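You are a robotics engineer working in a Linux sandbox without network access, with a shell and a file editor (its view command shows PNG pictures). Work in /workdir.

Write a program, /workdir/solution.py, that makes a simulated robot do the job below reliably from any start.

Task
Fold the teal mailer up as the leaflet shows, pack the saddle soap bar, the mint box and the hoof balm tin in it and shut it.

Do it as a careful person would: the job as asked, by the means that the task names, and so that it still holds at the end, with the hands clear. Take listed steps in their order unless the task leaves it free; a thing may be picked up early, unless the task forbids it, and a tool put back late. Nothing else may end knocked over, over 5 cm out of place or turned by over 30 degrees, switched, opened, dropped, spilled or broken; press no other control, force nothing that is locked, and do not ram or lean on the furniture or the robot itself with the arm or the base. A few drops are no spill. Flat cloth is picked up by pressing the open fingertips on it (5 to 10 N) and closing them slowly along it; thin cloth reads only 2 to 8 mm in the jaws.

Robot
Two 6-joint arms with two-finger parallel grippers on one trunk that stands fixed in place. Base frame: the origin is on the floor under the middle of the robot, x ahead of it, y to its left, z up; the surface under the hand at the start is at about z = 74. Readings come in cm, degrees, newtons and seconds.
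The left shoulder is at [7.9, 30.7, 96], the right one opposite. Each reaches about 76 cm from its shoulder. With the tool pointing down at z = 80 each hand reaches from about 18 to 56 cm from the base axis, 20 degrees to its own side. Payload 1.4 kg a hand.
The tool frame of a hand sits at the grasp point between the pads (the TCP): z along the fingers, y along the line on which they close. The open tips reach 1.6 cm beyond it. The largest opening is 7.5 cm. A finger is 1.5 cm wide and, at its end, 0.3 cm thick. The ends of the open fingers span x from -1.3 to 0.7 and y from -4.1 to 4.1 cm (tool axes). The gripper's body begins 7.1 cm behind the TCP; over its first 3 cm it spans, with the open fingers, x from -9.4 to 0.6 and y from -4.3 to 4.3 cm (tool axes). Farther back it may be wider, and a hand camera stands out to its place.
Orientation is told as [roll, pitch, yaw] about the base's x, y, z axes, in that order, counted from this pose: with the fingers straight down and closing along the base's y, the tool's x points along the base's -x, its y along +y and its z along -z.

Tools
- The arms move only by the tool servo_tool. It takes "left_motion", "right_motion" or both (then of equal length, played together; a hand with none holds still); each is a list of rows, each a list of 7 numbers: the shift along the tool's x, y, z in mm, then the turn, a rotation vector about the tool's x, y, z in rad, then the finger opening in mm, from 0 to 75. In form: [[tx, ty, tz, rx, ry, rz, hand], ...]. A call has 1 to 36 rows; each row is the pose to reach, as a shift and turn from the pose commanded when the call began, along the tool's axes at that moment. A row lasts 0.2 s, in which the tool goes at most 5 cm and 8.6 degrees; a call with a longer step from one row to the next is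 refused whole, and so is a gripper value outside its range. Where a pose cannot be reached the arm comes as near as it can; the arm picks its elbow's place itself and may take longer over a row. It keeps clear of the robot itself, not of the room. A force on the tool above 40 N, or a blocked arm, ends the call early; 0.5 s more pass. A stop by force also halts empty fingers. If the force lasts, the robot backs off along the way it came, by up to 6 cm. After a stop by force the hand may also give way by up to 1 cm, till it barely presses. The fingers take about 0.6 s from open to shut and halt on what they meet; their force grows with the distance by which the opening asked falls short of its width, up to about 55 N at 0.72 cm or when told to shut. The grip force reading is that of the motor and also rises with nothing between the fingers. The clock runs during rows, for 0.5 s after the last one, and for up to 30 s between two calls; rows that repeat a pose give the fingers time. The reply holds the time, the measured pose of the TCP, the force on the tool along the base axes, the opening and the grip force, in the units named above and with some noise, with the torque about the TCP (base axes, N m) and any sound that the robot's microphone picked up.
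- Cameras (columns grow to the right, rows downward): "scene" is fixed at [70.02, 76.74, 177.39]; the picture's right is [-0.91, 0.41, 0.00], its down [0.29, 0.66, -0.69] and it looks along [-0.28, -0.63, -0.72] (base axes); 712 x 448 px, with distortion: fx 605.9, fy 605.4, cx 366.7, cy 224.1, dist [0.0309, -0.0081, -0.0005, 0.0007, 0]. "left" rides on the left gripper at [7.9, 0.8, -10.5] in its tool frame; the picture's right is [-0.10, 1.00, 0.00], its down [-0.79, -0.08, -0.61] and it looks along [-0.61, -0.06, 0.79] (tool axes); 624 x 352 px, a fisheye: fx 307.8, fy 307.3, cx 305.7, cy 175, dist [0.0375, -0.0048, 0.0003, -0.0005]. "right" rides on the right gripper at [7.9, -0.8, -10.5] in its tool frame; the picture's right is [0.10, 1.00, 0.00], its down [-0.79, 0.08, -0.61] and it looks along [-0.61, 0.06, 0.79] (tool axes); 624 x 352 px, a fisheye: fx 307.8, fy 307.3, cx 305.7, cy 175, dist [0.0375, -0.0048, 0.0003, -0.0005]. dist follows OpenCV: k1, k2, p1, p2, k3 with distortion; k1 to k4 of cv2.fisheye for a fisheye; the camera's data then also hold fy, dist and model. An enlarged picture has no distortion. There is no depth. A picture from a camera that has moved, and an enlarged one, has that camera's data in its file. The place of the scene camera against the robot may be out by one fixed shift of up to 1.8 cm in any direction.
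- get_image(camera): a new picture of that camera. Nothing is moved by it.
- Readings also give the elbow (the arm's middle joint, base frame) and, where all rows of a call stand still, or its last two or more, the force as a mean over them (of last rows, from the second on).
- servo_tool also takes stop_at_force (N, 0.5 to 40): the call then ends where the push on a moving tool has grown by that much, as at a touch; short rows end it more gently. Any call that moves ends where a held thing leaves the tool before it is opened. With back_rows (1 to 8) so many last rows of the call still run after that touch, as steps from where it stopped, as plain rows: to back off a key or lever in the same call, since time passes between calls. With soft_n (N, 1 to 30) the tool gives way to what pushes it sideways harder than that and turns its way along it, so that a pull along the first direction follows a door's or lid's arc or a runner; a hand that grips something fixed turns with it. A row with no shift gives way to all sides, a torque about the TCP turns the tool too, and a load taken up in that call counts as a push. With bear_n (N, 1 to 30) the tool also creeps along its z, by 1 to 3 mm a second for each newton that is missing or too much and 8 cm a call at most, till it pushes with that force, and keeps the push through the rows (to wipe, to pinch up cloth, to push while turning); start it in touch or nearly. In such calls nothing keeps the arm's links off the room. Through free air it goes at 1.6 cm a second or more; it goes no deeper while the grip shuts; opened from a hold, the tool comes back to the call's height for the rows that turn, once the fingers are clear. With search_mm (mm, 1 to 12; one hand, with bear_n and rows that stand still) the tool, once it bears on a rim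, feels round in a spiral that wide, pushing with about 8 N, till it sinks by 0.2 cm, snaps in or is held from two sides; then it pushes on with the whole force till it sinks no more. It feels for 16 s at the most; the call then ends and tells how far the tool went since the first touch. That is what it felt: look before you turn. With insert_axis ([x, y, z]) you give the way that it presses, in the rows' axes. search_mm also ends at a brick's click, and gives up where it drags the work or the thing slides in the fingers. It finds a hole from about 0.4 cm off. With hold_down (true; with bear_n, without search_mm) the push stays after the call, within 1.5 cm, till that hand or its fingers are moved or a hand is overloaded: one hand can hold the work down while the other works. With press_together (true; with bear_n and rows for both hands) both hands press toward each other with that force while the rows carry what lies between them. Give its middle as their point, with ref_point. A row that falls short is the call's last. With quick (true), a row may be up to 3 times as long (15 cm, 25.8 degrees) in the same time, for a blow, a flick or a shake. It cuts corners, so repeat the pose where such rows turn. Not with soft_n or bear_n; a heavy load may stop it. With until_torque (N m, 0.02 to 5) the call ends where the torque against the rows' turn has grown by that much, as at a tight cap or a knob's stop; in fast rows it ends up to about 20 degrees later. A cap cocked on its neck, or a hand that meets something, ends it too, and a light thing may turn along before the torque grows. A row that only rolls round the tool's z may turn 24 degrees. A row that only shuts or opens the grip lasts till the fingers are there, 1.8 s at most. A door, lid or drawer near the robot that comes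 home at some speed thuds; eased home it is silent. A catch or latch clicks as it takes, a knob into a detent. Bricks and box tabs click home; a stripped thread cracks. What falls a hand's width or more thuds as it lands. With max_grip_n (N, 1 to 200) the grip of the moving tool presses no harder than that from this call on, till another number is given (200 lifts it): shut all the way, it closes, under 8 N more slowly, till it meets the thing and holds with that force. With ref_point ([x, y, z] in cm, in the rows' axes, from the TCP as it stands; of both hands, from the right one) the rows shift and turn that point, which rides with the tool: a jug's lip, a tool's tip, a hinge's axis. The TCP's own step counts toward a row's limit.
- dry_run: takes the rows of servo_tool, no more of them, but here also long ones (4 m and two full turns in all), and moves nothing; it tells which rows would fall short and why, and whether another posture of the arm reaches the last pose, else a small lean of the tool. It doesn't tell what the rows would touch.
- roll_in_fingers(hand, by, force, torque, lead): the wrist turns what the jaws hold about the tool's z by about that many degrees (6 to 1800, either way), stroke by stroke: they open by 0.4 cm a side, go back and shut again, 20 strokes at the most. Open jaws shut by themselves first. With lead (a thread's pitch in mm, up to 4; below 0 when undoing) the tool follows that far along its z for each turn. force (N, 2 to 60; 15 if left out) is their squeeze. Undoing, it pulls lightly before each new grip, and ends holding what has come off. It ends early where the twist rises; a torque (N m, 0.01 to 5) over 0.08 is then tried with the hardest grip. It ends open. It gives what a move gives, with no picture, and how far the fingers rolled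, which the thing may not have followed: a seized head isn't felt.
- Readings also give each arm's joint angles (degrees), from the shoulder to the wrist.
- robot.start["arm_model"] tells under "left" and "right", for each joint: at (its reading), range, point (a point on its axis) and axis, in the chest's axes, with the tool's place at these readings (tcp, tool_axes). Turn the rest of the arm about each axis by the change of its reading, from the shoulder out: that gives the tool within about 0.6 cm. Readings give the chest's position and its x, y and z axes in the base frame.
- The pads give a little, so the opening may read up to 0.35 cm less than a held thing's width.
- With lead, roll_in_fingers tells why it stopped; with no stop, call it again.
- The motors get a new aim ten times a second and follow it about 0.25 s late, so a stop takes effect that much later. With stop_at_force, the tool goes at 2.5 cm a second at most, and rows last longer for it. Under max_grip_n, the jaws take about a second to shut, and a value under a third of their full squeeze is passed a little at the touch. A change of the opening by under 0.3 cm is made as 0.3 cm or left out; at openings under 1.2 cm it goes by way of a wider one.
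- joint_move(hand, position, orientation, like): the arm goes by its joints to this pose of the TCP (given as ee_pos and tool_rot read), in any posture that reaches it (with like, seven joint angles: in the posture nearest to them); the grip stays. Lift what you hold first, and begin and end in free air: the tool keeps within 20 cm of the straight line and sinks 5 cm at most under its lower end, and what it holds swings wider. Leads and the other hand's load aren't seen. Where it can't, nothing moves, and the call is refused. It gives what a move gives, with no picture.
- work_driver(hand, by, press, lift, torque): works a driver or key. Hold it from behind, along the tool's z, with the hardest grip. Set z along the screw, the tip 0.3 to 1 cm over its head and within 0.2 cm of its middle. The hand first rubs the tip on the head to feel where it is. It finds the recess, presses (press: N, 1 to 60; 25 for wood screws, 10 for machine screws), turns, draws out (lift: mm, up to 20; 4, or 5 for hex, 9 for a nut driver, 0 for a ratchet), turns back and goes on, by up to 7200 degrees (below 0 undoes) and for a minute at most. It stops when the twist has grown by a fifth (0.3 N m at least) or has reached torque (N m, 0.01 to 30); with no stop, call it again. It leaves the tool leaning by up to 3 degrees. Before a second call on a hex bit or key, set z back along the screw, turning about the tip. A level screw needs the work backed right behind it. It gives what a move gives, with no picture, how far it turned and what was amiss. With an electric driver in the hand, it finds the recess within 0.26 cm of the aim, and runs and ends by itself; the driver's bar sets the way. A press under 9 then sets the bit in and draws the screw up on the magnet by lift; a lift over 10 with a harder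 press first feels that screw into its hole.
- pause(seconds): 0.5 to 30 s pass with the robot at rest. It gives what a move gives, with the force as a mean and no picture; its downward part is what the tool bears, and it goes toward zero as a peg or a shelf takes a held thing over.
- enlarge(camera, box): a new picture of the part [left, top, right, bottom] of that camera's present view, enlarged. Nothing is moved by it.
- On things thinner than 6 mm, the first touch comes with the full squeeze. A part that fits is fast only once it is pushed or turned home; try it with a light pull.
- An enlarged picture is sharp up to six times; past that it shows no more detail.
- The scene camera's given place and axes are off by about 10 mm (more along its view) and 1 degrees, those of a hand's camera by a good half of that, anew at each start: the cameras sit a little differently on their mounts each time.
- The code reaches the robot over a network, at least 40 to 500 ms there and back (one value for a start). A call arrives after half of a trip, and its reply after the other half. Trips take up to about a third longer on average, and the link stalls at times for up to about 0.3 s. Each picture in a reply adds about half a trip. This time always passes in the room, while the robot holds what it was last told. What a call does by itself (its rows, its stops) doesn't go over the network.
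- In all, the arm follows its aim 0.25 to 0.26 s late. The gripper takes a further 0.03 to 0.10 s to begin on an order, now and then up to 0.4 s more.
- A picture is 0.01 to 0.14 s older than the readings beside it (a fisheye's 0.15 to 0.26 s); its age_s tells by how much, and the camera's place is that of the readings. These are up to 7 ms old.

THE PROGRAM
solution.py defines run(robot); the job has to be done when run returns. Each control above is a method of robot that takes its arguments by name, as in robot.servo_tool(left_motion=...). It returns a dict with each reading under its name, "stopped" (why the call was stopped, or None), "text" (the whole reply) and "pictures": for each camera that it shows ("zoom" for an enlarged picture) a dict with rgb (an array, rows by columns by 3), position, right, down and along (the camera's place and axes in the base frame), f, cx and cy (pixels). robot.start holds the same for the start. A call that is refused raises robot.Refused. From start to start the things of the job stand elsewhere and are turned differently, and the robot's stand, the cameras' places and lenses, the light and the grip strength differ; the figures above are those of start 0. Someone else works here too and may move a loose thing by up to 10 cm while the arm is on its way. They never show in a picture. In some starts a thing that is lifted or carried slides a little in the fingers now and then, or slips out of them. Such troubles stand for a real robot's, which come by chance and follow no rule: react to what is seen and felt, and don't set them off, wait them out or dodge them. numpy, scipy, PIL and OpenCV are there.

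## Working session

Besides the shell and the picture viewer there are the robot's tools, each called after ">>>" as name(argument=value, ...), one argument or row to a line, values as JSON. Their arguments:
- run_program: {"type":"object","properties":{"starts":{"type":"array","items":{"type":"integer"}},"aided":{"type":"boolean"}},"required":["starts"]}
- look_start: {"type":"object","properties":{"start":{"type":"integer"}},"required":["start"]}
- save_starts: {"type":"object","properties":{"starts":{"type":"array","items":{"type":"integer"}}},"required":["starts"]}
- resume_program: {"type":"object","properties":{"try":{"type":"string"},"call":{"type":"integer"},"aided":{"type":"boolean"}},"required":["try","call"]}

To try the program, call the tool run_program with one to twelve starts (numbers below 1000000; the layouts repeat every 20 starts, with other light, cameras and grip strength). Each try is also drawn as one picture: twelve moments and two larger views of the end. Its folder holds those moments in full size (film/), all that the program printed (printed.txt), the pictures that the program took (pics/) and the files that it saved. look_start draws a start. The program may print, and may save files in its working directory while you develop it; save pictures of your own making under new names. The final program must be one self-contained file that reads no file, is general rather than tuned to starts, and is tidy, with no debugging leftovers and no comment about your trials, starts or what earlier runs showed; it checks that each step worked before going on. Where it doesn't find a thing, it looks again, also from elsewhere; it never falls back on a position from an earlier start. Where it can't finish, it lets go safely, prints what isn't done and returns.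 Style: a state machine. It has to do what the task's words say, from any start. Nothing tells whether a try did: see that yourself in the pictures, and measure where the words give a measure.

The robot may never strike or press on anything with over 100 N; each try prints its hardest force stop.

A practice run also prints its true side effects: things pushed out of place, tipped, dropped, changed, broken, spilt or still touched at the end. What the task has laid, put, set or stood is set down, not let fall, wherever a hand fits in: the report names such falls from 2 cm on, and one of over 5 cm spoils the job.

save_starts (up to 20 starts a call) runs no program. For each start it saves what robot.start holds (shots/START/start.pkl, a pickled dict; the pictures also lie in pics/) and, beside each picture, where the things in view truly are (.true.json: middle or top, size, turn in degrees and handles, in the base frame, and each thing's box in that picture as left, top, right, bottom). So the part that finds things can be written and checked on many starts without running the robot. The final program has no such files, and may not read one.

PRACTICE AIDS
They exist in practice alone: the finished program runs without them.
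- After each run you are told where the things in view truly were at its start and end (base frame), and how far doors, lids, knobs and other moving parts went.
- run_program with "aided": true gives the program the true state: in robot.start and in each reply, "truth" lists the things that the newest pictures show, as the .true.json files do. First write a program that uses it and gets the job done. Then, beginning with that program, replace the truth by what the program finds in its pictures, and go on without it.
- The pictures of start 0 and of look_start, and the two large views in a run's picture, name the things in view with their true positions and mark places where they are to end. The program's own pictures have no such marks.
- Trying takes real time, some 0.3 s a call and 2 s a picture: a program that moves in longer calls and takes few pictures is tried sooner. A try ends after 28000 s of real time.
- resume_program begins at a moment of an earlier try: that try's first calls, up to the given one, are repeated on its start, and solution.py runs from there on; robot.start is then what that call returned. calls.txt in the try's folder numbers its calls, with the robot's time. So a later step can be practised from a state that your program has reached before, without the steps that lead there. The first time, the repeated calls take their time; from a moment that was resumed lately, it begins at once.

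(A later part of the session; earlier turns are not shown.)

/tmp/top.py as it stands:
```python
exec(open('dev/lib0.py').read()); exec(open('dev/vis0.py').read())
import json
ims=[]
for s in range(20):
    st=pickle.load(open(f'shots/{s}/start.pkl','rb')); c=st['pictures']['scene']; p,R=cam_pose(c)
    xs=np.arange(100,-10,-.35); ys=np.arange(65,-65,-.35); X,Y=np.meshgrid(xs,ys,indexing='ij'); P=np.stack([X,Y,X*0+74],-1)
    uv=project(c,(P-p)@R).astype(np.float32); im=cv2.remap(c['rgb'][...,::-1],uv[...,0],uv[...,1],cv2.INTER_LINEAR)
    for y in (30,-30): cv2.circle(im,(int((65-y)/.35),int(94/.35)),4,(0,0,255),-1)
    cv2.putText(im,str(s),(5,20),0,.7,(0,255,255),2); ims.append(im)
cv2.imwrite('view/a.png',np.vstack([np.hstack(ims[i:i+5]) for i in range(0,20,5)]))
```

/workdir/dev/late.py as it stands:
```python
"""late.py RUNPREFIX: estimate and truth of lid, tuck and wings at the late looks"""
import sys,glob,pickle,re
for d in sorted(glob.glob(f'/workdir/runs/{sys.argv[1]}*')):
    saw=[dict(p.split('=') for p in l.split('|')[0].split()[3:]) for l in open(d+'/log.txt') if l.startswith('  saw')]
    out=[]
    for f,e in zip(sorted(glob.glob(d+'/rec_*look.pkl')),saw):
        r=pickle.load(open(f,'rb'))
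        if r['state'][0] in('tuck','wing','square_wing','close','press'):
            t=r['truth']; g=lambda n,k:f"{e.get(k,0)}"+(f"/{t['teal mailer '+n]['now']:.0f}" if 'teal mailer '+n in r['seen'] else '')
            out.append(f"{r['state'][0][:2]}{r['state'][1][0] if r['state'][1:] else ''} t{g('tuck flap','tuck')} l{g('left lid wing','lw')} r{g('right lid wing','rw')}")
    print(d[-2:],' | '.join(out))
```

```bash
cd /workdir
python3 dev/sum.py 110_start22; python3 dev/late.py 110; grep -v "^    " runs/110_start22/log.txt | sed -n '/pack hoof/,+12p' | cut -c1-170
```

```text
110_start22
 0 survey: cal9/10[ 1.01 -0.03 0.29] s(42,51) m(50,35) b(43,-19) places M(36.5,0.0,-90)  M(38.5,0.0,-90)  right | 16 park tin: b(44,-18) b(43,-18) b(50,-28) | 30 shift: M(36.6,1.7,-91) | 40 calibrate: cal18/18[ 0.51 -0.03 0.34] M(36.3,1.5,-91)
 83 crease: front18 back35 rw9 | 112 shift: M(38.4,0.2,-91) | 122 back_wall: back86 lid-38 | 139 front_wall: front87 back87
 152 ears left: back80 | 172 ears right: back66 | 192 side right: click M(40.3,0.5,-92) front88 back89 | 220 side left: click M(40.8,0.1,-93) front89 back90 | 247 shift: M(38.9,0.0,-90)
 257 pack bar: s(42,51) s(-4.5,0.9) lid-50
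 276 pack box: m(50,35) m(1.0,1.3) lid-50
 295 pack tin: b(50,-29) b(55,-27) b(56,-27) [! 314 stopped in row 8 (right hand): the held thing left the tool] pack hoof balm tin - stopped in row 8 (right hand): the held thing left the tool; the commanded pose is now the measured one | 316 look: 
 319 pack tin: b- lid-49 b(54,-25) b(53,-24) b(4.8,-0.1) lid-47 | 352 shift: [! 355 None ["right hand out of reach, approached as far as the arm can: row 5 (row 5: the arm would meet the r] shift - an arm fell short | 358 look:  | 361 shift: [! 364 None ["right hand out of reach, approached as far as the arm can: row 6 (row 6: the arm would meet the r] shift - an arm fell short | 367 look:  | 370 shift: [! 373 None ["right hand out of reach, approached as far as the arm can: row 5 (row 5: the arm would meet the r] shift - an arm fell short | 376 look:  | 379 shift: [! 382 None ["right hand out of reach, approached as far as the arm can: row 5 (row 5: the arm would meet the r] shift - an arm fell short | 385 look:  | 388 shift: shift - the front wall is not in the fingers [! 392 None ["right hand out of reach, approached as far as the arm can: row 4 (row 4: the arm would meet the r] backing out - an arm fell short | 395 look:  | 398 shift: shift - the front wall is not in the fingers | 402 look:  | 405 shift: M(38.4,-0.9,-90)
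 415 tuck: lid-7 tuck80 lw94 rw4 | 492 wing right: lid-18 tuck80 lw94 rw92 | 538 close: M(38.5,-1.3,-90) back92 lid89 tuck91 lw90 rw90 end 577 t1186
20 tu t77/76 l100/100 r6/6 | wir t77 l102/100 r93/92 | sql t76 l92/89 r93/92 | cl t105 l90/89 r90/92
21 tu t80/80 l97/96 r8/7 | wir t82/80 l97/96 r90/88 | sql t81/80 l91/90 r90/88 | cl t95 l90/90 r90/89
22 tu t80/79 l94/93 r4/4 | wir t80/78 l94/93 r92/91 | cl t91 l90/93 r90/91
25 tu t77/76 l97/97 r7/6 | wir t86/76 l99/97 r83/82 | wir t89/76 l98/97 r100/97 | sql t86 l93/92 r100/97 | sqr t86 l93/92 r92/90 | cl t105 l90/92 r90/90
26 tu t79/79 l84/83 r6/7 | wil t80 l97/96 r6/7 | wir t80/79 l96/95 r21/22 | wir t80 l97/95 r54/53 | wir t80 l97/95 r101/99 | sql t80 l91/90 r100/99 | sqr t80 l91/90 r92/91 | cl t105 l90/90 r90/91
27 tu t80/79 l100/99 r6/7 | wir t80 l102/99 r67/68 | wir t80 l101/99 r100/99 | sql t80 l94/93 r100/99 | sqr t80 l94/93 r91/89 | cl t105 l90/93 r90/89
29 tu t73/73 l96/95 r6/6 | wir t74 l97/95 r90/89 | sql t74 l91/90 r91/89 | cl t101 l90/90 r90/89
31 tu t76/76 l91/91 r6/6 | wir t76/75 l93/91 r85/84 | wir t77/75 l92/91 r103/102 | sqr t77/75 l92/90 r92/90 | cl t105 l90/90 r90/90
32 tu t75/74 l91/91 r8/7 | wir t76/74 l92/91 r89/88 | cl t105 l90/91 r90/89
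37 tu t82/81 l97/98 r6/6 | wir t91 l98/98 r91/89 | sql t90 l92/92 r91/89 | cl t105 l90/92 r90/89
38 tu t84/82 l101/99 r6/7 | wir t84/82 l101/99 r94/93 | sql t84 l91/90 r94/93 | cl t104 l90/90 r90/93 | pr t110 l90/90 r90/93
39 tu t75/75 l78/78 r4/6 | wil t77/75 l97/97 r5/6 | wir t77/75 l97/96 r18/20 | wir t77/75 l98/96 r94/93 | sql t77/75 l88/87 r94/93 | cl t105 l90/89 r90/93
295 t733 pack hoof balm tin
  find balm [ 49.5 -28.8] 0 f0.82 err [ 0.4 -0.1]
  find balm [ 55.45 -27.25] 0 f0.74 err [-0.25 -0.05]
  find balm [ 55.95 -27.25] 0 f0.80 err [ 0.25 -0.05]
  find balm [ 55.75 -27.2 ] 0 f0.75 err [0.05 0.  ]
   ! 314 stopped in row 8 (right hand): the held thing left the tool; the commanded pose is now the measured one ['stopped in row 8 (right hand): the held thing left the 
pack hoof balm tin - stopped in row 8 (right hand): the held thing left the tool; the commanded pose is now the measured one
316 t778 look
  saw a0.75 M(38.8,-0.4,-91) front=89 back=90 lid=-49 lfe=90 lbe=90 lo=90 lt=90 li=90 rfe=90 rbe=90 rw=7 ro=90 rt=90 ri=90 | [ 0.15 -0.02  0.03] lt+9 li-8 rt+9 ri-8
319 t782 pack hoof balm tin
  find balm None
  saw a0.75 M(38.8,-0.4,-91) front=89 back=90 lid=-49 lfe=90 lbe=90 lo=90 lt=90 li=90 rfe=90 rbe=90 rw=7 ro=90 rt=90 ri=90 | [0.15 0.03 0.02] lt+9 li-8 rt+9 ri-8
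  find balm [ 53.55 -24.8 ] 0 f0.71 err [ 0.45 -0.2 ]
```

```bash
cd /workdir; wc -l src/*.py; cat dev/o.py; grep -v "^    " runs/110_start22/log.txt | sed -n '/^29[0-9]/,/^42[0-9]/p' | cut -c1-260 | head -120
```

```text
   178 src/a_base.py
   503 src/b_model.py
   161 src/c_rig.py
   473 src/d_moves.py
   203 src/e_items.py
   516 src/f_job.py
  2034 total
TRACE=('fold_tuck','take_lid','lower_lid','press_lid','fetch','right_back_wall','fold_wing'); QUIET=('right_back_wall','fetch'); SNAP='zlr'; ZOOM=((0,3,10),15)
295 t733 pack hoof balm tin
  find balm [ 49.5 -28.8] 0 f0.82 err [ 0.4 -0.1]
  find balm [ 55.45 -27.25] 0 f0.74 err [-0.25 -0.05]
  find balm [ 55.95 -27.25] 0 f0.80 err [ 0.25 -0.05]
  find balm [ 55.75 -27.2 ] 0 f0.75 err [0.05 0.  ]
   ! 314 stopped in row 8 (right hand): the held thing left the tool; the commanded pose is now the measured one ['stopped in row 8 (right hand): the held thing left the tool; the commanded pose is now the measured one']
pack hoof balm tin - stopped in row 8 (right hand): the held thing left the tool; the commanded pose is now the measured one
316 t778 look
  saw a0.75 M(38.8,-0.4,-91) front=89 back=90 lid=-49 lfe=90 lbe=90 lo=90 lt=90 li=90 rfe=90 rbe=90 rw=7 ro=90 rt=90 ri=90 | [ 0.15 -0.02  0.03] lt+9 li-8 rt+9 ri-8
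319 t782 pack hoof balm tin
  find balm None
  saw a0.75 M(38.8,-0.4,-91) front=89 back=90 lid=-49 lfe=90 lbe=90 lo=90 lt=90 li=90 rfe=90 rbe=90 rw=7 ro=90 rt=90 ri=90 | [0.15 0.03 0.02] lt+9 li-8 rt+9 ri-8
  find balm [ 53.55 -24.8 ] 0 f0.71 err [ 0.45 -0.2 ]
  find balm [ 53.5 -24.6] 0 f0.79 err [0.4 0. ]
  find balm [ 53.3 -24.5] 0 f0.73 err [0.2 0.1]
  find balm [ 4.8  -0.06] 0 f0.79 err [0.65 0.1 ]
  saw a0.82 M(29.0,18.1,-126) front=91 back=88 lid=-47 tuck=-3 lfe=90 lbe=90 lo=90 lt=90 li=90 rfe=90 rbe=90 rw=5 ro=90 rt=90 ri=90 | [ 0.    0.22 -0.23] lt+8 li-7 rt+8 ri-7
352 t860 shift
   ! 355 None ["right hand out of reach, approached as far as the arm can: row 5 (row 5: the arm would meet the robot's body; short by 0.4 cm and 0.0 degrees)"]
shift - an arm fell short
358 t875 look
  saw a0.84 M(29.3,18.0,-126) front=89 back=91 lid=-51 lfe=90 lbe=90 lo=90 lt=90 li=90 rfe=90 rbe=90 rw=5 ro=90 rt=90 ri=90 | [ 0.25  0.09 -0.15] lt+8 li-7
361 t879 shift
   ! 364 None ["right hand out of reach, approached as far as the arm can: row 6 (row 6: the arm would meet the robot's body; short by 1.9 cm and 0.0 degrees)"]
shift - an arm fell short
367 t892 look
  saw a0.84 M(29.7,17.8,-125) front=89 back=91 lid=-50 lfe=90 lbe=90 lo=90 lt=90 li=90 rfe=90 rbe=90 rw=4 ro=90 rt=90 ri=90 | [ 0.29  0.06 -0.53] lt+8 li-7 rt+8
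370 t896 shift
   ! 373 None ["right hand out of reach, approached as far as the arm can: row 5 (row 5: the arm would meet the robot's body; short by 0.6 cm and 0.0 degrees)"]
shift - an arm fell short
376 t910 look
  saw a0.84 M(29.9,17.7,-125) front=89 back=91 lid=-50 lfe=90 lbe=90 lo=90 lt=90 li=90 rfe=90 rbe=90 rw=4 ro=90 rt=90 ri=90 | [ 0.29  0.04 -0.88] lt+8 li-7 rt+8
379 t913 shift
   ! 382 None ["right hand out of reach, approached as far as the arm can: row 5 (row 5: the arm would meet the robot's body; short by 0.4 cm and 0.0 degrees)"]
shift - an arm fell short
385 t927 look
  saw a0.86 M(30.1,17.7,-124) front=89 back=91 lid=-50 lfe=90 lbe=90 lo=90 lt=90 li=90 rfe=90 rbe=90 rw=5 ro=90 rt=90 ri=90 | [ 0.26  0.1  -0.38] lt+8 li-7 rt+8
388 t931 shift
shift - the front wall is not in the fingers
   ! 392 None ["right hand out of reach, approached as far as the arm can: row 4 (row 4: the arm would meet the robot's body; short by 1.0 cm and 0.0 degrees)"]
backing out - an arm fell short
395 t948 look
  saw a0.85 M(31.6,17.1,-121) front=90 back=91 lid=-50 lfe=90 lbe=90 lo=90 lt=90 li=90 rfe=90 rbe=90 rw=4 ro=90 rt=90 ri=90 | [ 0.31  0.06 -0.81] lt+8 li-7 rt+8
398 t951 shift
shift - the front wall is not in the fingers
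402 t965 look
  saw a0.84 M(32.6,16.9,-120) front=89 back=92 lid=-50 lfe=90 lbe=90 lo=90 lt=90 li=90 rfe=90 rbe=90 rw=4 ro=90 rt=90 ri=90 | [ 0.36  0.08 -0.9 ] lt+8 li-7 rt+8
405 t969 shift
  saw a0.72 M(38.4,-0.9,-90) front=90 back=90 lid=-47 lfe=90 lbe=90 lo=90 lt=90 li=90 rfe=90 rbe=90 rw=4 ro=90 rt=90 ri=90 | [ 0.17  0.01 -0.19] lt+8 li-7 rt+7 ri-6
415 t997 tuck
  saw a0.71 M(38.8,-1.0,-90) front=89 back=91 lid=-7 tuck=80 lfe=90 lbe=90 lw=94 lo=90 lt=90 li=90 rfe=90 rbe=90 rw=4 ro=90 rt=90 ri=90 | [ 0.15 -0.21 -0.82] lt+8 li-7 rt+7 ri-6
492 t1093 wing right
  saw a0.75 M(39.2,-1.0,-90) front=89 back=90 lid=-18 tuck=80 lfe=90 lbe=90 lw=94 lo=90 lt=90 li=90 rfe=90 rbe=90 rw=92 ro=90 rt=90 ri=90 | [ 0.15 -0.06 -0.63] lt+8 li-7 rt+7 ri-6
538 t1141 close
   ! 553 stopped in row 3 (right hand): the held thing left the tool; the commanded pose is now the measured one ['stopped in row 3 (right hand): the held thing left the tool; the commanded pose is now the measured one']
  saw a0.80 M(38.5,-1.3,-90) front=101 back=92 lid=89 tuck=91 lfe=90 lbe=90 lw=90 lo=90 lt=90 li=90 rfe=90 rbe=90 rw=90 ro=90 rt=90 ri=90 | [ 0.2  -0.31 -0.59] lt+8 li-7 rt+7 ri-6
end 577 t1186
```

```bash
cd /workdir; cat src/f_job.py
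```

```text
# ---------------------------------------------------------------- the job

LOOK = Pose(vec(14, -4, 17), tool(55, (-28, 18)), 7.5)
ASIDE = Pose(vec(25, -4, 16), tool(35, (-20, 10)), 7.5)
SURVEY = [Pose(vec(*tip), tool(yaw, lean), 7.5) for tip, yaw, lean in (
    ((22, -9, 22), 0, (0, 0)), ((30, -4, 21), -65, (8, 8)), ((24, 3, 20), -10, (0, 14)),
    ((17, -5, 21), 70, (-8, 0)), ((15, -6, 15), 30, (-25, 0)))]
CLOSE_VIEWS = [Pose(vec(*tip), tool(yaw, lean), 7.5) for tip, yaw, lean in (
    ((16, 0, 7), 20, (10, 0)), ((8, -9, 8), 0, (0, 28)), ((3, -2, 8), -45, (0, 5)), ((6, 5, 10), 0, (0, 22)),
    ((5, 0, 8), 0, (-30, 0)), ((6, -5, 9), 45, (-18, 18)), ((8, 0, 8), 80, (-40, 0)), ((10, 3, 10), 60, (0, 0)))]

# Outlines on one side of the mailer: what has to lie on the table, and what the card and the hands take up
# in front of the leaflet.
FOOTING = [(10, -6), (10, 6), (2, -9.5)]
FLAT_OUTLINE = [(0, 28), (7, 27.6), (14, 19.5), (19, 14)]
LEAD_OUTLINE = [(25, 21), (29, 18), (31, 14)]
WORK_OUTLINE = [(0, 20), (12, 21), (25, 21), (33, 17), (39, 3)]

# Boxes (middle X, Y, half width, half depth) that the card sweeps, or in which the fingers pass low over the table.
BLANK_ZONES = [(0, 0, 22.6, 5.4), (0, 4.8, 13.7, 16.3), (0, 24, 7.8, 3.2)]
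SHOVEL_ZONE = (18, 14.5, 5.5, 7.5)
WORK_ZONES = [(0, 0.5, 31, 6.5), (0, 15, 14.5, 28.5)]

SHUT = {'lid': 90, 'tuck': 90, 'left wing': 90, 'right wing': 90}
TRIES = 4
LEAST_AGREEMENT = 0.55


def outline(mailer, points, sides=(-1, 1)):
    return mailer.world([(side * x, y, 0) for side in sides for x, y in points])


class Plan:
    """The place for the first creases, which need the most room, the place for all the rest,
    and the hand that leads the first creases."""

    def __init__(self, ground):
        self.ground = ground
        grid = [SQUARE.but({'x': x, 'y': y, 'yaw': yaw})
                for x in np.arange(29.5, 42) for y in np.arange(-8, 9, 2) for yaw in (-95, -90, -85)]
        self.first, self.lead = min(((mailer, hand) for hand in ('right', 'left') for mailer in grid), key=self.flat_cost)
        self.work = min(grid, key=lambda mailer: self.cost(mailer, outline(mailer, WORK_OUTLINE), 1.2))

    def cost(self, mailer, reach, x_spread):
        lack = (np.maximum(-on_map(self.ground.room, reach), 0).max()
                + np.maximum(0.5 - on_map(self.ground.table, outline(mailer, FOOTING)), 0).max())
        return (4 * lack + ((mailer['x'] - SQUARE['x']) / x_spread) ** 2
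                + (mailer['y'] / 5) ** 2 + ((mailer['yaw'] + 90) / 4) ** 2)

    def flat_cost(self, choice):
        mailer, hand = choice
        reach = np.vstack([outline(mailer, FLAT_OUTLINE), outline(mailer, LEAD_OUTLINE, [SIDE[hand]])])
        return self.cost(mailer, reach, 6)

    def clearance(self, points, blank):
        """How far points lie from where the card and the fingers have yet to pass; blank is the mailer while flat."""
        zones = [(self.work, zone) for zone in WORK_ZONES]
        if blank:
            zones.append((self.first, vec(SIDE[self.lead], 1, 1, 1) * SHOVEL_ZONE))
            zones += [(blank.toward(self.first, part), zone) for part in (0.25, 0.5, 0.75, 1) for zone in BLANK_ZONES]
        beyond = np.array([np.abs(mailer.local(points)[..., :2] - zone[:2]) - zone[2:] for mailer, zone in zones])
        return (np.linalg.norm(np.maximum(beyond, 0), axis=-1) + np.minimum(beyond.max(-1), 0)).min(0)

    def parking_place(self, item, spot, others, blank, farthest):
        """The nearest place for this thing that is out of the way, handy and clear of the others."""
        hand, points = hand_for(spot.centre), MAP_POINTS.reshape(-1, 3)
        reach = np.linalg.norm((points - arm_base(SIDE[hand]))[:, :2], axis=1)
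        handy = (reach > 28) & (reach < farthest) & (SIDE[hand] * points[:, 1] < -10) & (points[:, 0] > 26)
        points, reach = points[handy], reach[handy]
        covered = footprint(item, points, bearing(hand, points))
        clear, inside = self.clearance(covered, blank).min(-1), on_map(self.ground.table, covered).min(-1)
        lacks = [(2 - clear) / 2, 5 * (1.2 - clear), (4 - inside) / 4, 5 * (0.5 - inside), 32 - reach, 30 - points[:, 0]]
        for other, (centre, heading, _) in others.items():
            apart = beside_item(other, vec(*centre[:2], heading)[None], covered.reshape(1, -1, 3)[..., :2])
            apart = apart.reshape(len(points), -1).min(-1)
            lacks += [(4 - apart) / 2, 10 * (2.2 - apart)]
        cost = 10 * np.maximum(lacks, 0).sum(0) + np.linalg.norm(points - spot.centre, axis=1) + np.abs(reach - 40) / 2
        return points[cost.argmin()]


class Job(Moves):
    """A state machine: after each step it looks, and the next state follows from what it then finds undone."""

    def __init__(self, robot):
        super().__init__(Rig(robot), None)
        self.carrier = Carrier(self.rig)
        self.sessions, self.calibrated, self.lost = [], False, False
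        self.ground = self.plan = self.lead = self.tin_hand = None
        self.spots, self.packed, self.locked = {}, set(), set()
        self.tries = Counter()

    def run(self):
        while state := self.next_state():
            self.tries[state] += 1
            if self.tries[state] > TRIES * (3 if state[0] in ('shift', 'look') else 1):
                print('Not done:', ' '.join(state).replace('_', ' '), 'and what follows it.')
                return
            self.attempt(state)

    def attempt(self, state):
        try:
            getattr(self, state[0])(*state[1:])
        except (Setback, self.rig.robot.Refused) as setback:
            print(' '.join(state), '-', setback)
            self.recover()

    def next_state(self):
        mailer = self.mailer
        if mailer is None:
            return ('survey',)
        if self.lost:
            return ('look',)
        ears = {hand: min(mailer[f'{hand} front ear'], mailer[f'{hand} back ear']) for hand in HANDS}
        begun, flat = max(ears.values()) > 40, self.flat()
        if len(self.packed) == len(ITEMS) and self.opening() < 60:
            return None if self.opening() < 4 else ('press',) if self.opening() < 31 else ('close',)
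        for item in ITEMS:
            if not self.locked and self.tries['park', item.name] < TRIES and self.in_the_way(item):
                return 'park', item.name
        if not mailer.near(self.plan.first if flat else self.plan.work, 2.2, 4.5):
            return ('shift',)
        if not self.calibrated:
            return ('calibrate',)
        if flat:
            return ('crease',)
        for wall in ('back', 'front'):
            if not begun and mailer[wall] < 80 - 4 * self.tries[wall + '_wall',]:
                return (wall + '_wall',)
        for hand in (OTHER[self.lead], self.lead):
            if ears[hand] < 78 and mailer[f'{hand} outer'] < 70:
                return 'ears', hand
        for hand in (self.lead, OTHER[self.lead]):
            if not self.rolled(hand):
                return 'side', hand
            if hand not in self.locked:
                return 'lock', hand
        for item in ITEMS:
            if item.name not in self.packed:
                return 'pack', item.name
        if mailer['tuck'] < 58 and min(mailer[f'{hand} wing'] for hand in HANDS) < 40:
            return ('tuck',)
        for hand in HANDS:
            if mailer[f'{hand} wing'] < 87 - self.tries['wing', hand] / 3:
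                return 'wing', hand
        for hand in HANDS:
            if mailer[f'{hand} wing'] > 95 + 1.5 * self.tries['square_wing', hand]:
                return 'square_wing', hand
        return ('close',)

    def rolled(self, hand):
        return self.mailer[f'{hand} outer'] > 80 and self.mailer[f'{hand} top'] + self.mailer[f'{hand} inner'] > 165

    def flat(self):
        """The mailer, as long as its front and back creases are not broken."""
        if min(self.mailer['back'] - 22, self.mailer['front'] - 7) < 0:
            return self.mailer

    def in_the_way(self, item):
        spot = self.spots.get(item)
        return spot and self.plan.clearance(footprint(item, spot.centre, spot.heading), self.flat()).min() < 0.5

    # ------------------------------------------------------------ looking

    def others(self, item):
        return {other: spot for other, spot in self.spots.items() if other != item}

    def around(self, item=None):
        return Surroundings(self.rig.hands, self.mailer, self.others(item), self.ground)

    def both(self, pose, mailer=None, **options):
        goals = {hand: self.placed(hand, pose, mailer or self.stand()) for hand in HANDS}
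        self.rig.move({hand: self.around().route(hand, goal) if self.ground else self.rig.hands[hand].sweep(goal)
                       for hand, goal in goals.items()}, speed=3.5, turn=7, **options)

    def stand(self):
        """The frame for looking and waiting: the mailer's, as far as that is safe for the hands."""
        return SQUARE.but({'x': np.clip(self.mailer['x'], 34, 41), 'y': np.clip(self.mailer['y'], -8, 8)})

    def look(self, expected=None):
        """Finds the mailer anew, starting from the creases' expected angles; if need be, from elsewhere too."""
        self.mailer, self.lost, views = self.mailer.but(expected or {}), True, []
        for pose in (LOOK, SURVEY[0], SURVEY[3]):
            self.both(pose, rest=5)
            views += [self.rig.view(hand) for hand in HANDS]
            mailer, agreement = self.measure(views, self.mailer)
            if agreement < LEAST_AGREEMENT:
                mailer, agreement = self.measure(views, search_near(views, self.mailer))
            if agreement >= LEAST_AGREEMENT:
                self.mailer, self.lost = mailer, False
                return
        raise Setback('the mailer is not to be made out')

    def measure(self, views, expected):
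        fixed = [name for hand in self.locked for name in side_creases(hand)]
        return estimate(views, expected, [name for name in CREASES if name not in fixed])

    def in_box(self, points):
        return np.all(np.abs(self.mailer.local(points)[..., :2]) < (8, 4.6), -1)

    def find(self, item, views, boxed=False):
        if boxed:
            return find_item(item, views, self.in_box, CARD)
        return find_item(item, views, lambda points: on_map(self.ground.table, points) > 0)

    def fit_arms(self, blank, views):
        """Adds these views of the flat blank to the arms' calibration; gives the blank's true place."""
        sessions = self.sessions + [(blank, [view for view in views if fit_camera(view, blank) > 50])]
        for _ in range(2):
            if min(sum(view.hand == hand for view in sessions[-1][1]) for hand in HANDS) < 2:
                raise Setback('too few pictures show the blank')
            blanks, misfits = calibrate(self.rig.hands, sessions)
            good = iter(misfits < 3)
            sessions = [(blank, [view for view in views if next(good)]) for blank, (_, views) in zip(blanks, sessions)]
            if misfits.max() < 3:
                break
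        self.sessions = sessions
        self.rig.wait()
        for view in views:
            arm = self.rig.hands[view.hand]
            view.eye, view.axes = arm.camera(view.q + arm.deviation(view.q, view.lead))
        for arm in self.rig.hands.values():
            arm.recalibrated(self.rig.reply)
        return blanks[-1]

    def survey(self):
        views = []
        for pose in SURVEY:
            self.both(pose, SQUARE, rest=5)
            views += [self.rig.view(hand) for hand in HANDS]
        blank = search_blank(views)
        if blank is None:
            raise Setback('no flat mailer is in sight')
        self.mailer = self.fit_arms(blank, views)
        self.ground = Ground(views, self.mailer)
        self.plan = Plan(self.ground)
        self.lead = self.plan.lead
        self.spots = {item: spot for item in ITEMS if (spot := self.find(item, views))}

    def calibrate(self):
        views, stand = [], self.stand().but({'x': max(self.mailer['x'], 36)})
        self.both(ASIDE)
        for hand, arm in self.rig.hands.items():
            for pose in [self.placed(hand, pose, stand) for pose in CLOSE_VIEWS] + [self.placed(hand, LOOK, self.stand())]:
                if arm.ease(pose) > 0:
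                    self.rig.move({hand: [pose]}, speed=3, turn=6, rest=5)
                    views.append(self.rig.view(hand))
            self.go(hand, ASIDE, speed=3.5)
        self.mailer = self.fit_arms(self.mailer, views)
        self.calibrated = True
        self.look()

    def recover(self):
        """Lets go and backs out the way that the fingers came; the mailer has then to be found anew."""
        self.lost = self.mailer is not None
        for _ in range(3):
            try:
                return self.back_out()
            except (Setback, self.rig.robot.Refused) as setback:
                print('backing out -', setback)

    def back_out(self):
        rig, paths = self.rig, {}
        if rig.adrift:
            rig.regain()
        if rig.laden:
            self.carrier.put_aside(rig.laden)
        for hand, arm in rig.hands.items():
            held = rig.at(hand).gap
            free = Pose(arm.pose.tip, arm.pose.R, min(held + 2, 7.5) if held > 0.1 else 0)
            away = [free._replace(tip=free.tip - back * free.R[:, 2] + rise * EZ) for back, rise in ((8, 1), (5, 1), (0, 5))]
            low = free.tip[2] < TABLE + 18
            paths[hand] = [free._replace(gap=arm.pose.gap), free, free, max(away, key=lambda pose: min(arm.ease(pose), 0)) if low else free]
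        rig.move(paths, speed=1.5)

    # ------------------------------------------------------------ folding

    def shift(self):
        mailer, goal = self.mailer, self.plan.first if self.flat() else self.plan.work
        if mailer['front'] > 60:
            self.rig.move({OTHER[self.lead]: [self.placed(OTHER[self.lead], ASIDE, self.stand())]})
            self.drag_by_wall(self.lead, goal)
        else:
            self.drag(goal, [(12.5, 0), (19, 0)] + ([(11, 8), (10.5, 17)] if mailer['back'] < 12 else []))
        self.look()

    def crease(self):
        """Breaks the front and the back crease, from under the lid."""
        lead, other = self.lead, OTHER[self.lead]
        cramped = np.clip((34.5 - self.mailer['x']) / 5, 0, 1)
        self.go(lead, Pose(vec(20, 10, 12), tool(10, (-15, 12)), 3.5))
        self.hold(other, 7, 15.5, 21, 3 + 12 * sind(self.mailer['back']), (-33, 8), 0.2)
        if self.mailer[f'{lead} wing'] < 8:
            self.scoop_wing(lead)
        self.slide_under_lid(lead)
        if self.where(lead)[0] > 7.8:
            raise Setback('the finger did not get under the lid')
        self.let_go(other, 3)
        self.hold(other, 2, -7.4, 22, 2.5, (-30 + 12 * cramped, -12 * cramped))
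        self.tip_base(lead)
        self.let_go(other, 4)
        self.hold(other, 6.5, 0.3, 23, 3, (-35, 10 - 5 * cramped))
        self.raise_back_wall(lead)
        self.let_go(other, 8)
        self.go(lead, Pose(vec(21, 8, 12), tool(20, (-45, 10)), 7.5))
        self.look({'front': 18, 'back': 42, f'{lead} wing': 14})

    def back_wall(self):
        lead, other = self.lead, OTHER[self.lead]
        self.go(lead, Pose(vec(23, 5, 14), tool(50, (-48, 5)), 7.5))
        self.hold(other, 5.5, -1.5, 22, 4, (-38, 12))
        self.bend_back_wall(lead, 11 + 4 * self.tries['back_wall',])
        self.let_go(other, 8)
        self.look({'back': 87, 'lid': -38, 'left back ear': -34, 'right back ear': -34})

    def front_wall(self):
        lead, other = self.lead, OTHER[self.lead]
        self.go(lead, Pose(vec(17, -10, 10), tool(85, (-38, 8))))
        self.hold(other, 5.5, 1.8, 22, 5)
        self.bend_front_wall(lead, 8 + 4 * self.tries['front_wall',])
        self.let_go(other, 10)
        self.look({'front': 87, 'left front ear': -14, 'right front ear': -14})

    def ears(self, hand):
        other, due = OTHER[hand], [wall for wall in ('front', 'back') if self.mailer[f'{hand} {wall} ear'] < 78]
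        self.go(hand, Pose(vec(22, -2, 11), tool(10, (-48, 0))))
        self.clasp(other)
        self.mailer = self.mailer.but({'front': 90})
        for wall in due:
            self.fold_ear(hand, wall)
        self.go(hand, Pose(vec(22, 0, 12), tool(30, (-40, 0))))
        self.unclasp(other)
        self.look({'front': 84, 'back': min(self.mailer['back'], 72), **{f'{hand} {wall} ear': 93 for wall in due}})

    def side(self, hand):
        other, clicks = OTHER[hand], self.rig.clicks
        self.go(hand, Pose(vec(22, -1, 11), tool(10, (-48, 10))))
        self.clasp(other)
        if self.mailer['back'] < 84:
            self.right_back_wall(hand)
        self.raise_side(hand)
        if not self.roll_side(hand):
            raise Setback('the inner wall did not roll over')
        self.unclasp(other)
        self.go(other, Pose(vec(22, -3, 14), tool(0, (-25, 15)), 5))
        self.lock_side(hand)
        if self.rig.clicks > clicks:
            self.locked.add(hand)
        self.unclasp(hand)
        self.look({'front': 88, 'back': 88, **{f'{hand} {part}': 90 for part in ('outer', 'top', 'inner', 'front ear', 'back ear')}})

    def lock(self, hand):
        clicks = self.rig.clicks
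        self.go(OTHER[hand], ASIDE)
        self.press_ridge(hand)
        if self.rig.clicks > clicks or self.tries['lock', hand] > 1:
            self.locked.add(hand)
        self.look()

    def tuck(self):
        """One hand holds the lid upright while the other folds the tuck flap and the wing on its side."""
        holder = min(HANDS, key=lambda hand: (self.mailer[f'{hand} wing'] > 40, SIDE[hand] * (self.mailer['y'] + 1.5) < 0))
        other = OTHER[holder]
        self.go(holder, Pose(vec(24, 3, 15), tool(45, (-45, 0)), 7.5))
        self.clasp(other, force=12, height=3, opening=4)
        self.clasp_lid(holder)
        self.unclasp(other)
        self.go(other, Pose(vec(12, 1, 24), tool(80, (-45, 12)), 4.5))
        self.fold_tuck(other, 117 + 7 * self.tries['tuck',])
        self.go(other, Pose(vec(16, 1, 21), tool(50, (-55, 10))))
        if self.mailer[f'{other} wing'] < 84:
            self.go(other, Pose(vec(20, 7, 16), tool(10, (-65, 10))))
            self.fold_wing(other, 0.7, 156)
        self.stand_lid(holder)
        self.unclasp(holder)
        self.look({'lid': -4, 'tuck': 74, f'{other} wing': 92})

    def wing(self, hand):
        other = OTHER[hand]
        self.go(hand, Pose(vec(24, 7, 15), tool(30, (-60, 10))))
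        self.clasp(other, force=14, height=3, opening=4)
        self.fold_wing(hand, np.interp(self.mailer['lid'], (-18, -6), (2.0, 2.8)), 170)
        self.unclasp(other)
        self.look({f'{hand} wing': 88})

    def square_wing(self, hand):
        self.go(OTHER[hand], ASIDE)
        self.ease_wing(hand)
        self.look({f'{hand} wing': 89})

    def over_lid(self):
        """Brings the nearer hand over the lid and the other one aside."""
        hand = 'right' if self.mailer['y'] < 1.5 else 'left'
        self.go(OTHER[hand], ASIDE)
        self.go(hand, Pose(vec(14, 0, 23), tool(70, (-40, 10)), 6))
        return hand

    def close(self):
        hand = self.over_lid()
        self.take_lid(hand)
        self.lower_lid(hand)
        self.press_lid(hand, 12)
        self.look(SHUT)

    def press(self):
        hand = self.over_lid()
        self.go(hand, self.pressing_lid(self.opening() + 25, 0))
        self.go(hand, self.pressing_lid(self.opening(), 2), speed=0.8)
        self.press_lid(hand, 12 + 3 * self.tries['press',])
        self.look(SHUT)

    # ------------------------------------------------------------ packing

    def locate(self, item, hand=None):
        """Looks for a thing with this hand's camera, and then from one place after another till it is seen well."""
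        self.spots.pop(item, None)
        spot, views = hand and self.find(item, [self.rig.view(hand)]), []
        for pose in SURVEY[:4]:
            if spot and spot.fit > 0.6:
                break
            self.both(pose, SQUARE, rest=5)
            views += [self.rig.view(hand) for hand in HANDS]
            spot = self.find(item, views) or spot
        if not spot:
            raise Setback(f'the {item.name} is not in sight')
        self.spots[item] = spot
        return spot

    def look_closely(self, item, grasp, tolerance):
        """Whether the hand's camera finds the thing where the grasp expects it (None: nowhere); and the grasp set right."""
        found = self.find(item, [self.rig.view(grasp.hand)])
        if not found:
            return None, grasp
        shift, self.spots[item] = found.centre - self.spots[item].centre, found
        turn = wrap(found.heading - grasp.heading, 180) if item.length > item.width else 0
        return bool(np.linalg.norm(shift) < tolerance and abs(turn) < 12), grasp._replace(heading=grasp.heading + turn)

    def pick(self, item, leans=LEANS):
        """Finds the thing, brings it within reach if need be, and takes it once a close look agrees."""
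        misses = 0
        self.both(ASIDE)
        for _ in range(7):
            spot, around = self.spots.get(item) or self.locate(item), self.around(item)
            grasp = around.grasp(item, spot, leans)
            if grasp is None:
                self.locate(item, self.carrier.fetch(item, spot, around.slide(item, spot, leans), around))
                continue
            self.carrier.hover(grasp, spot, around)
            agreed, grasp = self.look_closely(item, grasp, 2.0)
            if agreed is None and misses < 2:
                misses += 1
                self.locate(item)
            elif agreed is not False:       # from low down the sheen may hide its colour; the grip will tell
                self.carrier.reach_round(grasp, self.spots[item])
                agreed, grasp = self.look_closely(item, grasp, 1.2)
                if agreed is not False:
                    spot = self.spots.pop(item)
                    self.carrier.take(item, grasp, spot)
                    return grasp, spot
                self.carrier.back_off(grasp.hand)
        raise Setback(f'the {item.name} could not be taken')

    def park(self, name):
        item = next(item for item in ITEMS if item.name == name)
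        grasp, spot = self.pick(item)
        goal = self.plan.parking_place(item, spot, self.others(item), self.flat(), 49 + min(grasp.lean, 15) / 3)
        grasp = grasp._replace(heading=bearing(grasp.hand, goal))
        self.carrier.carry(item, grasp, goal, self.around())
        self.carrier.set_down(item, grasp, goal)
        self.locate(item, grasp.hand)
        self.both(ASIDE)

    def pack(self, name):
        """The boxes go in side by side against the back wall, and the tin beside them, on the side that it comes from."""
        item = next(item for item in ITEMS if item.name == name)
        tin = item.length == item.width
        if not self.tin_hand:
            self.tin_hand = hand_for((self.spots.get(ITEMS[-1]) or self.locate(ITEMS[-1])).centre)
        side = SIDE[self.tin_hand]
        if self.tries['pack', name] > 1 and self.check_packed(item, self.tin_hand):
            return
        if tin:
            self.make_room(self.tin_hand)
        grasp, _ = self.pick(item, LEANS[:2] if tin else LEANS)
        hand, mailer = grasp.hand, self.mailer
        grasp = grasp._replace(heading=mailer['yaw'] + 90 + 90 * side * tin)
        slot, beside = mailer.world(side * item.slot * EX), mailer.world(vec(19 * SIDE[hand], -1, 0))
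        self.carrier.carry(item, grasp, beside, self.around())
        self.rig.move({hand: [over(place, grasp, HEIGHT + 1.8, 0) for place in (beside, slot)]}, rest=4)
        self.carrier.set_down(item, grasp, slot, CARD, mailer.R @ (-0.8 * side * EX if tin else 1.1 * EY))
        self.check_packed(item, hand)

    def check_packed(self, item, hand):
        """Looks into the box from above, and then at the mailer."""
        self.go(OTHER[hand], ASIDE)
        self.go(hand, Pose(vec(2, -1.5, 15), tool(0, (0, 8)), 7.5), rest=4)
        if self.find(item, [self.rig.view(hand)], True):
            self.packed.add(item.name)
        self.look()
        return item.name in self.packed

    def make_room(self, hand):
        """Opens the fingers between the side wall and the boxes, which slides these together and away from it."""
        def pose(z, inner, outer):
            return Pose(vec((inner + outer) / 2, 1.1, z), tool(0, (0, 15)), outer - inner)

        self.go(OTHER[hand], ASIDE)
        self.go(hand, pose(10, 4.9, 6.1))
        self.go(hand, pose(1, 4.9, 6.1), speed=1.5, rest=1)
        self.go(hand, pose(1, 2.2, 7), speed=0.3, rest=2)
        self.go(hand, pose(1, 3, 6.6), pose(11, 3, 6.6), speed=1.5)


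def run(robot):
    Job(robot).run()
```

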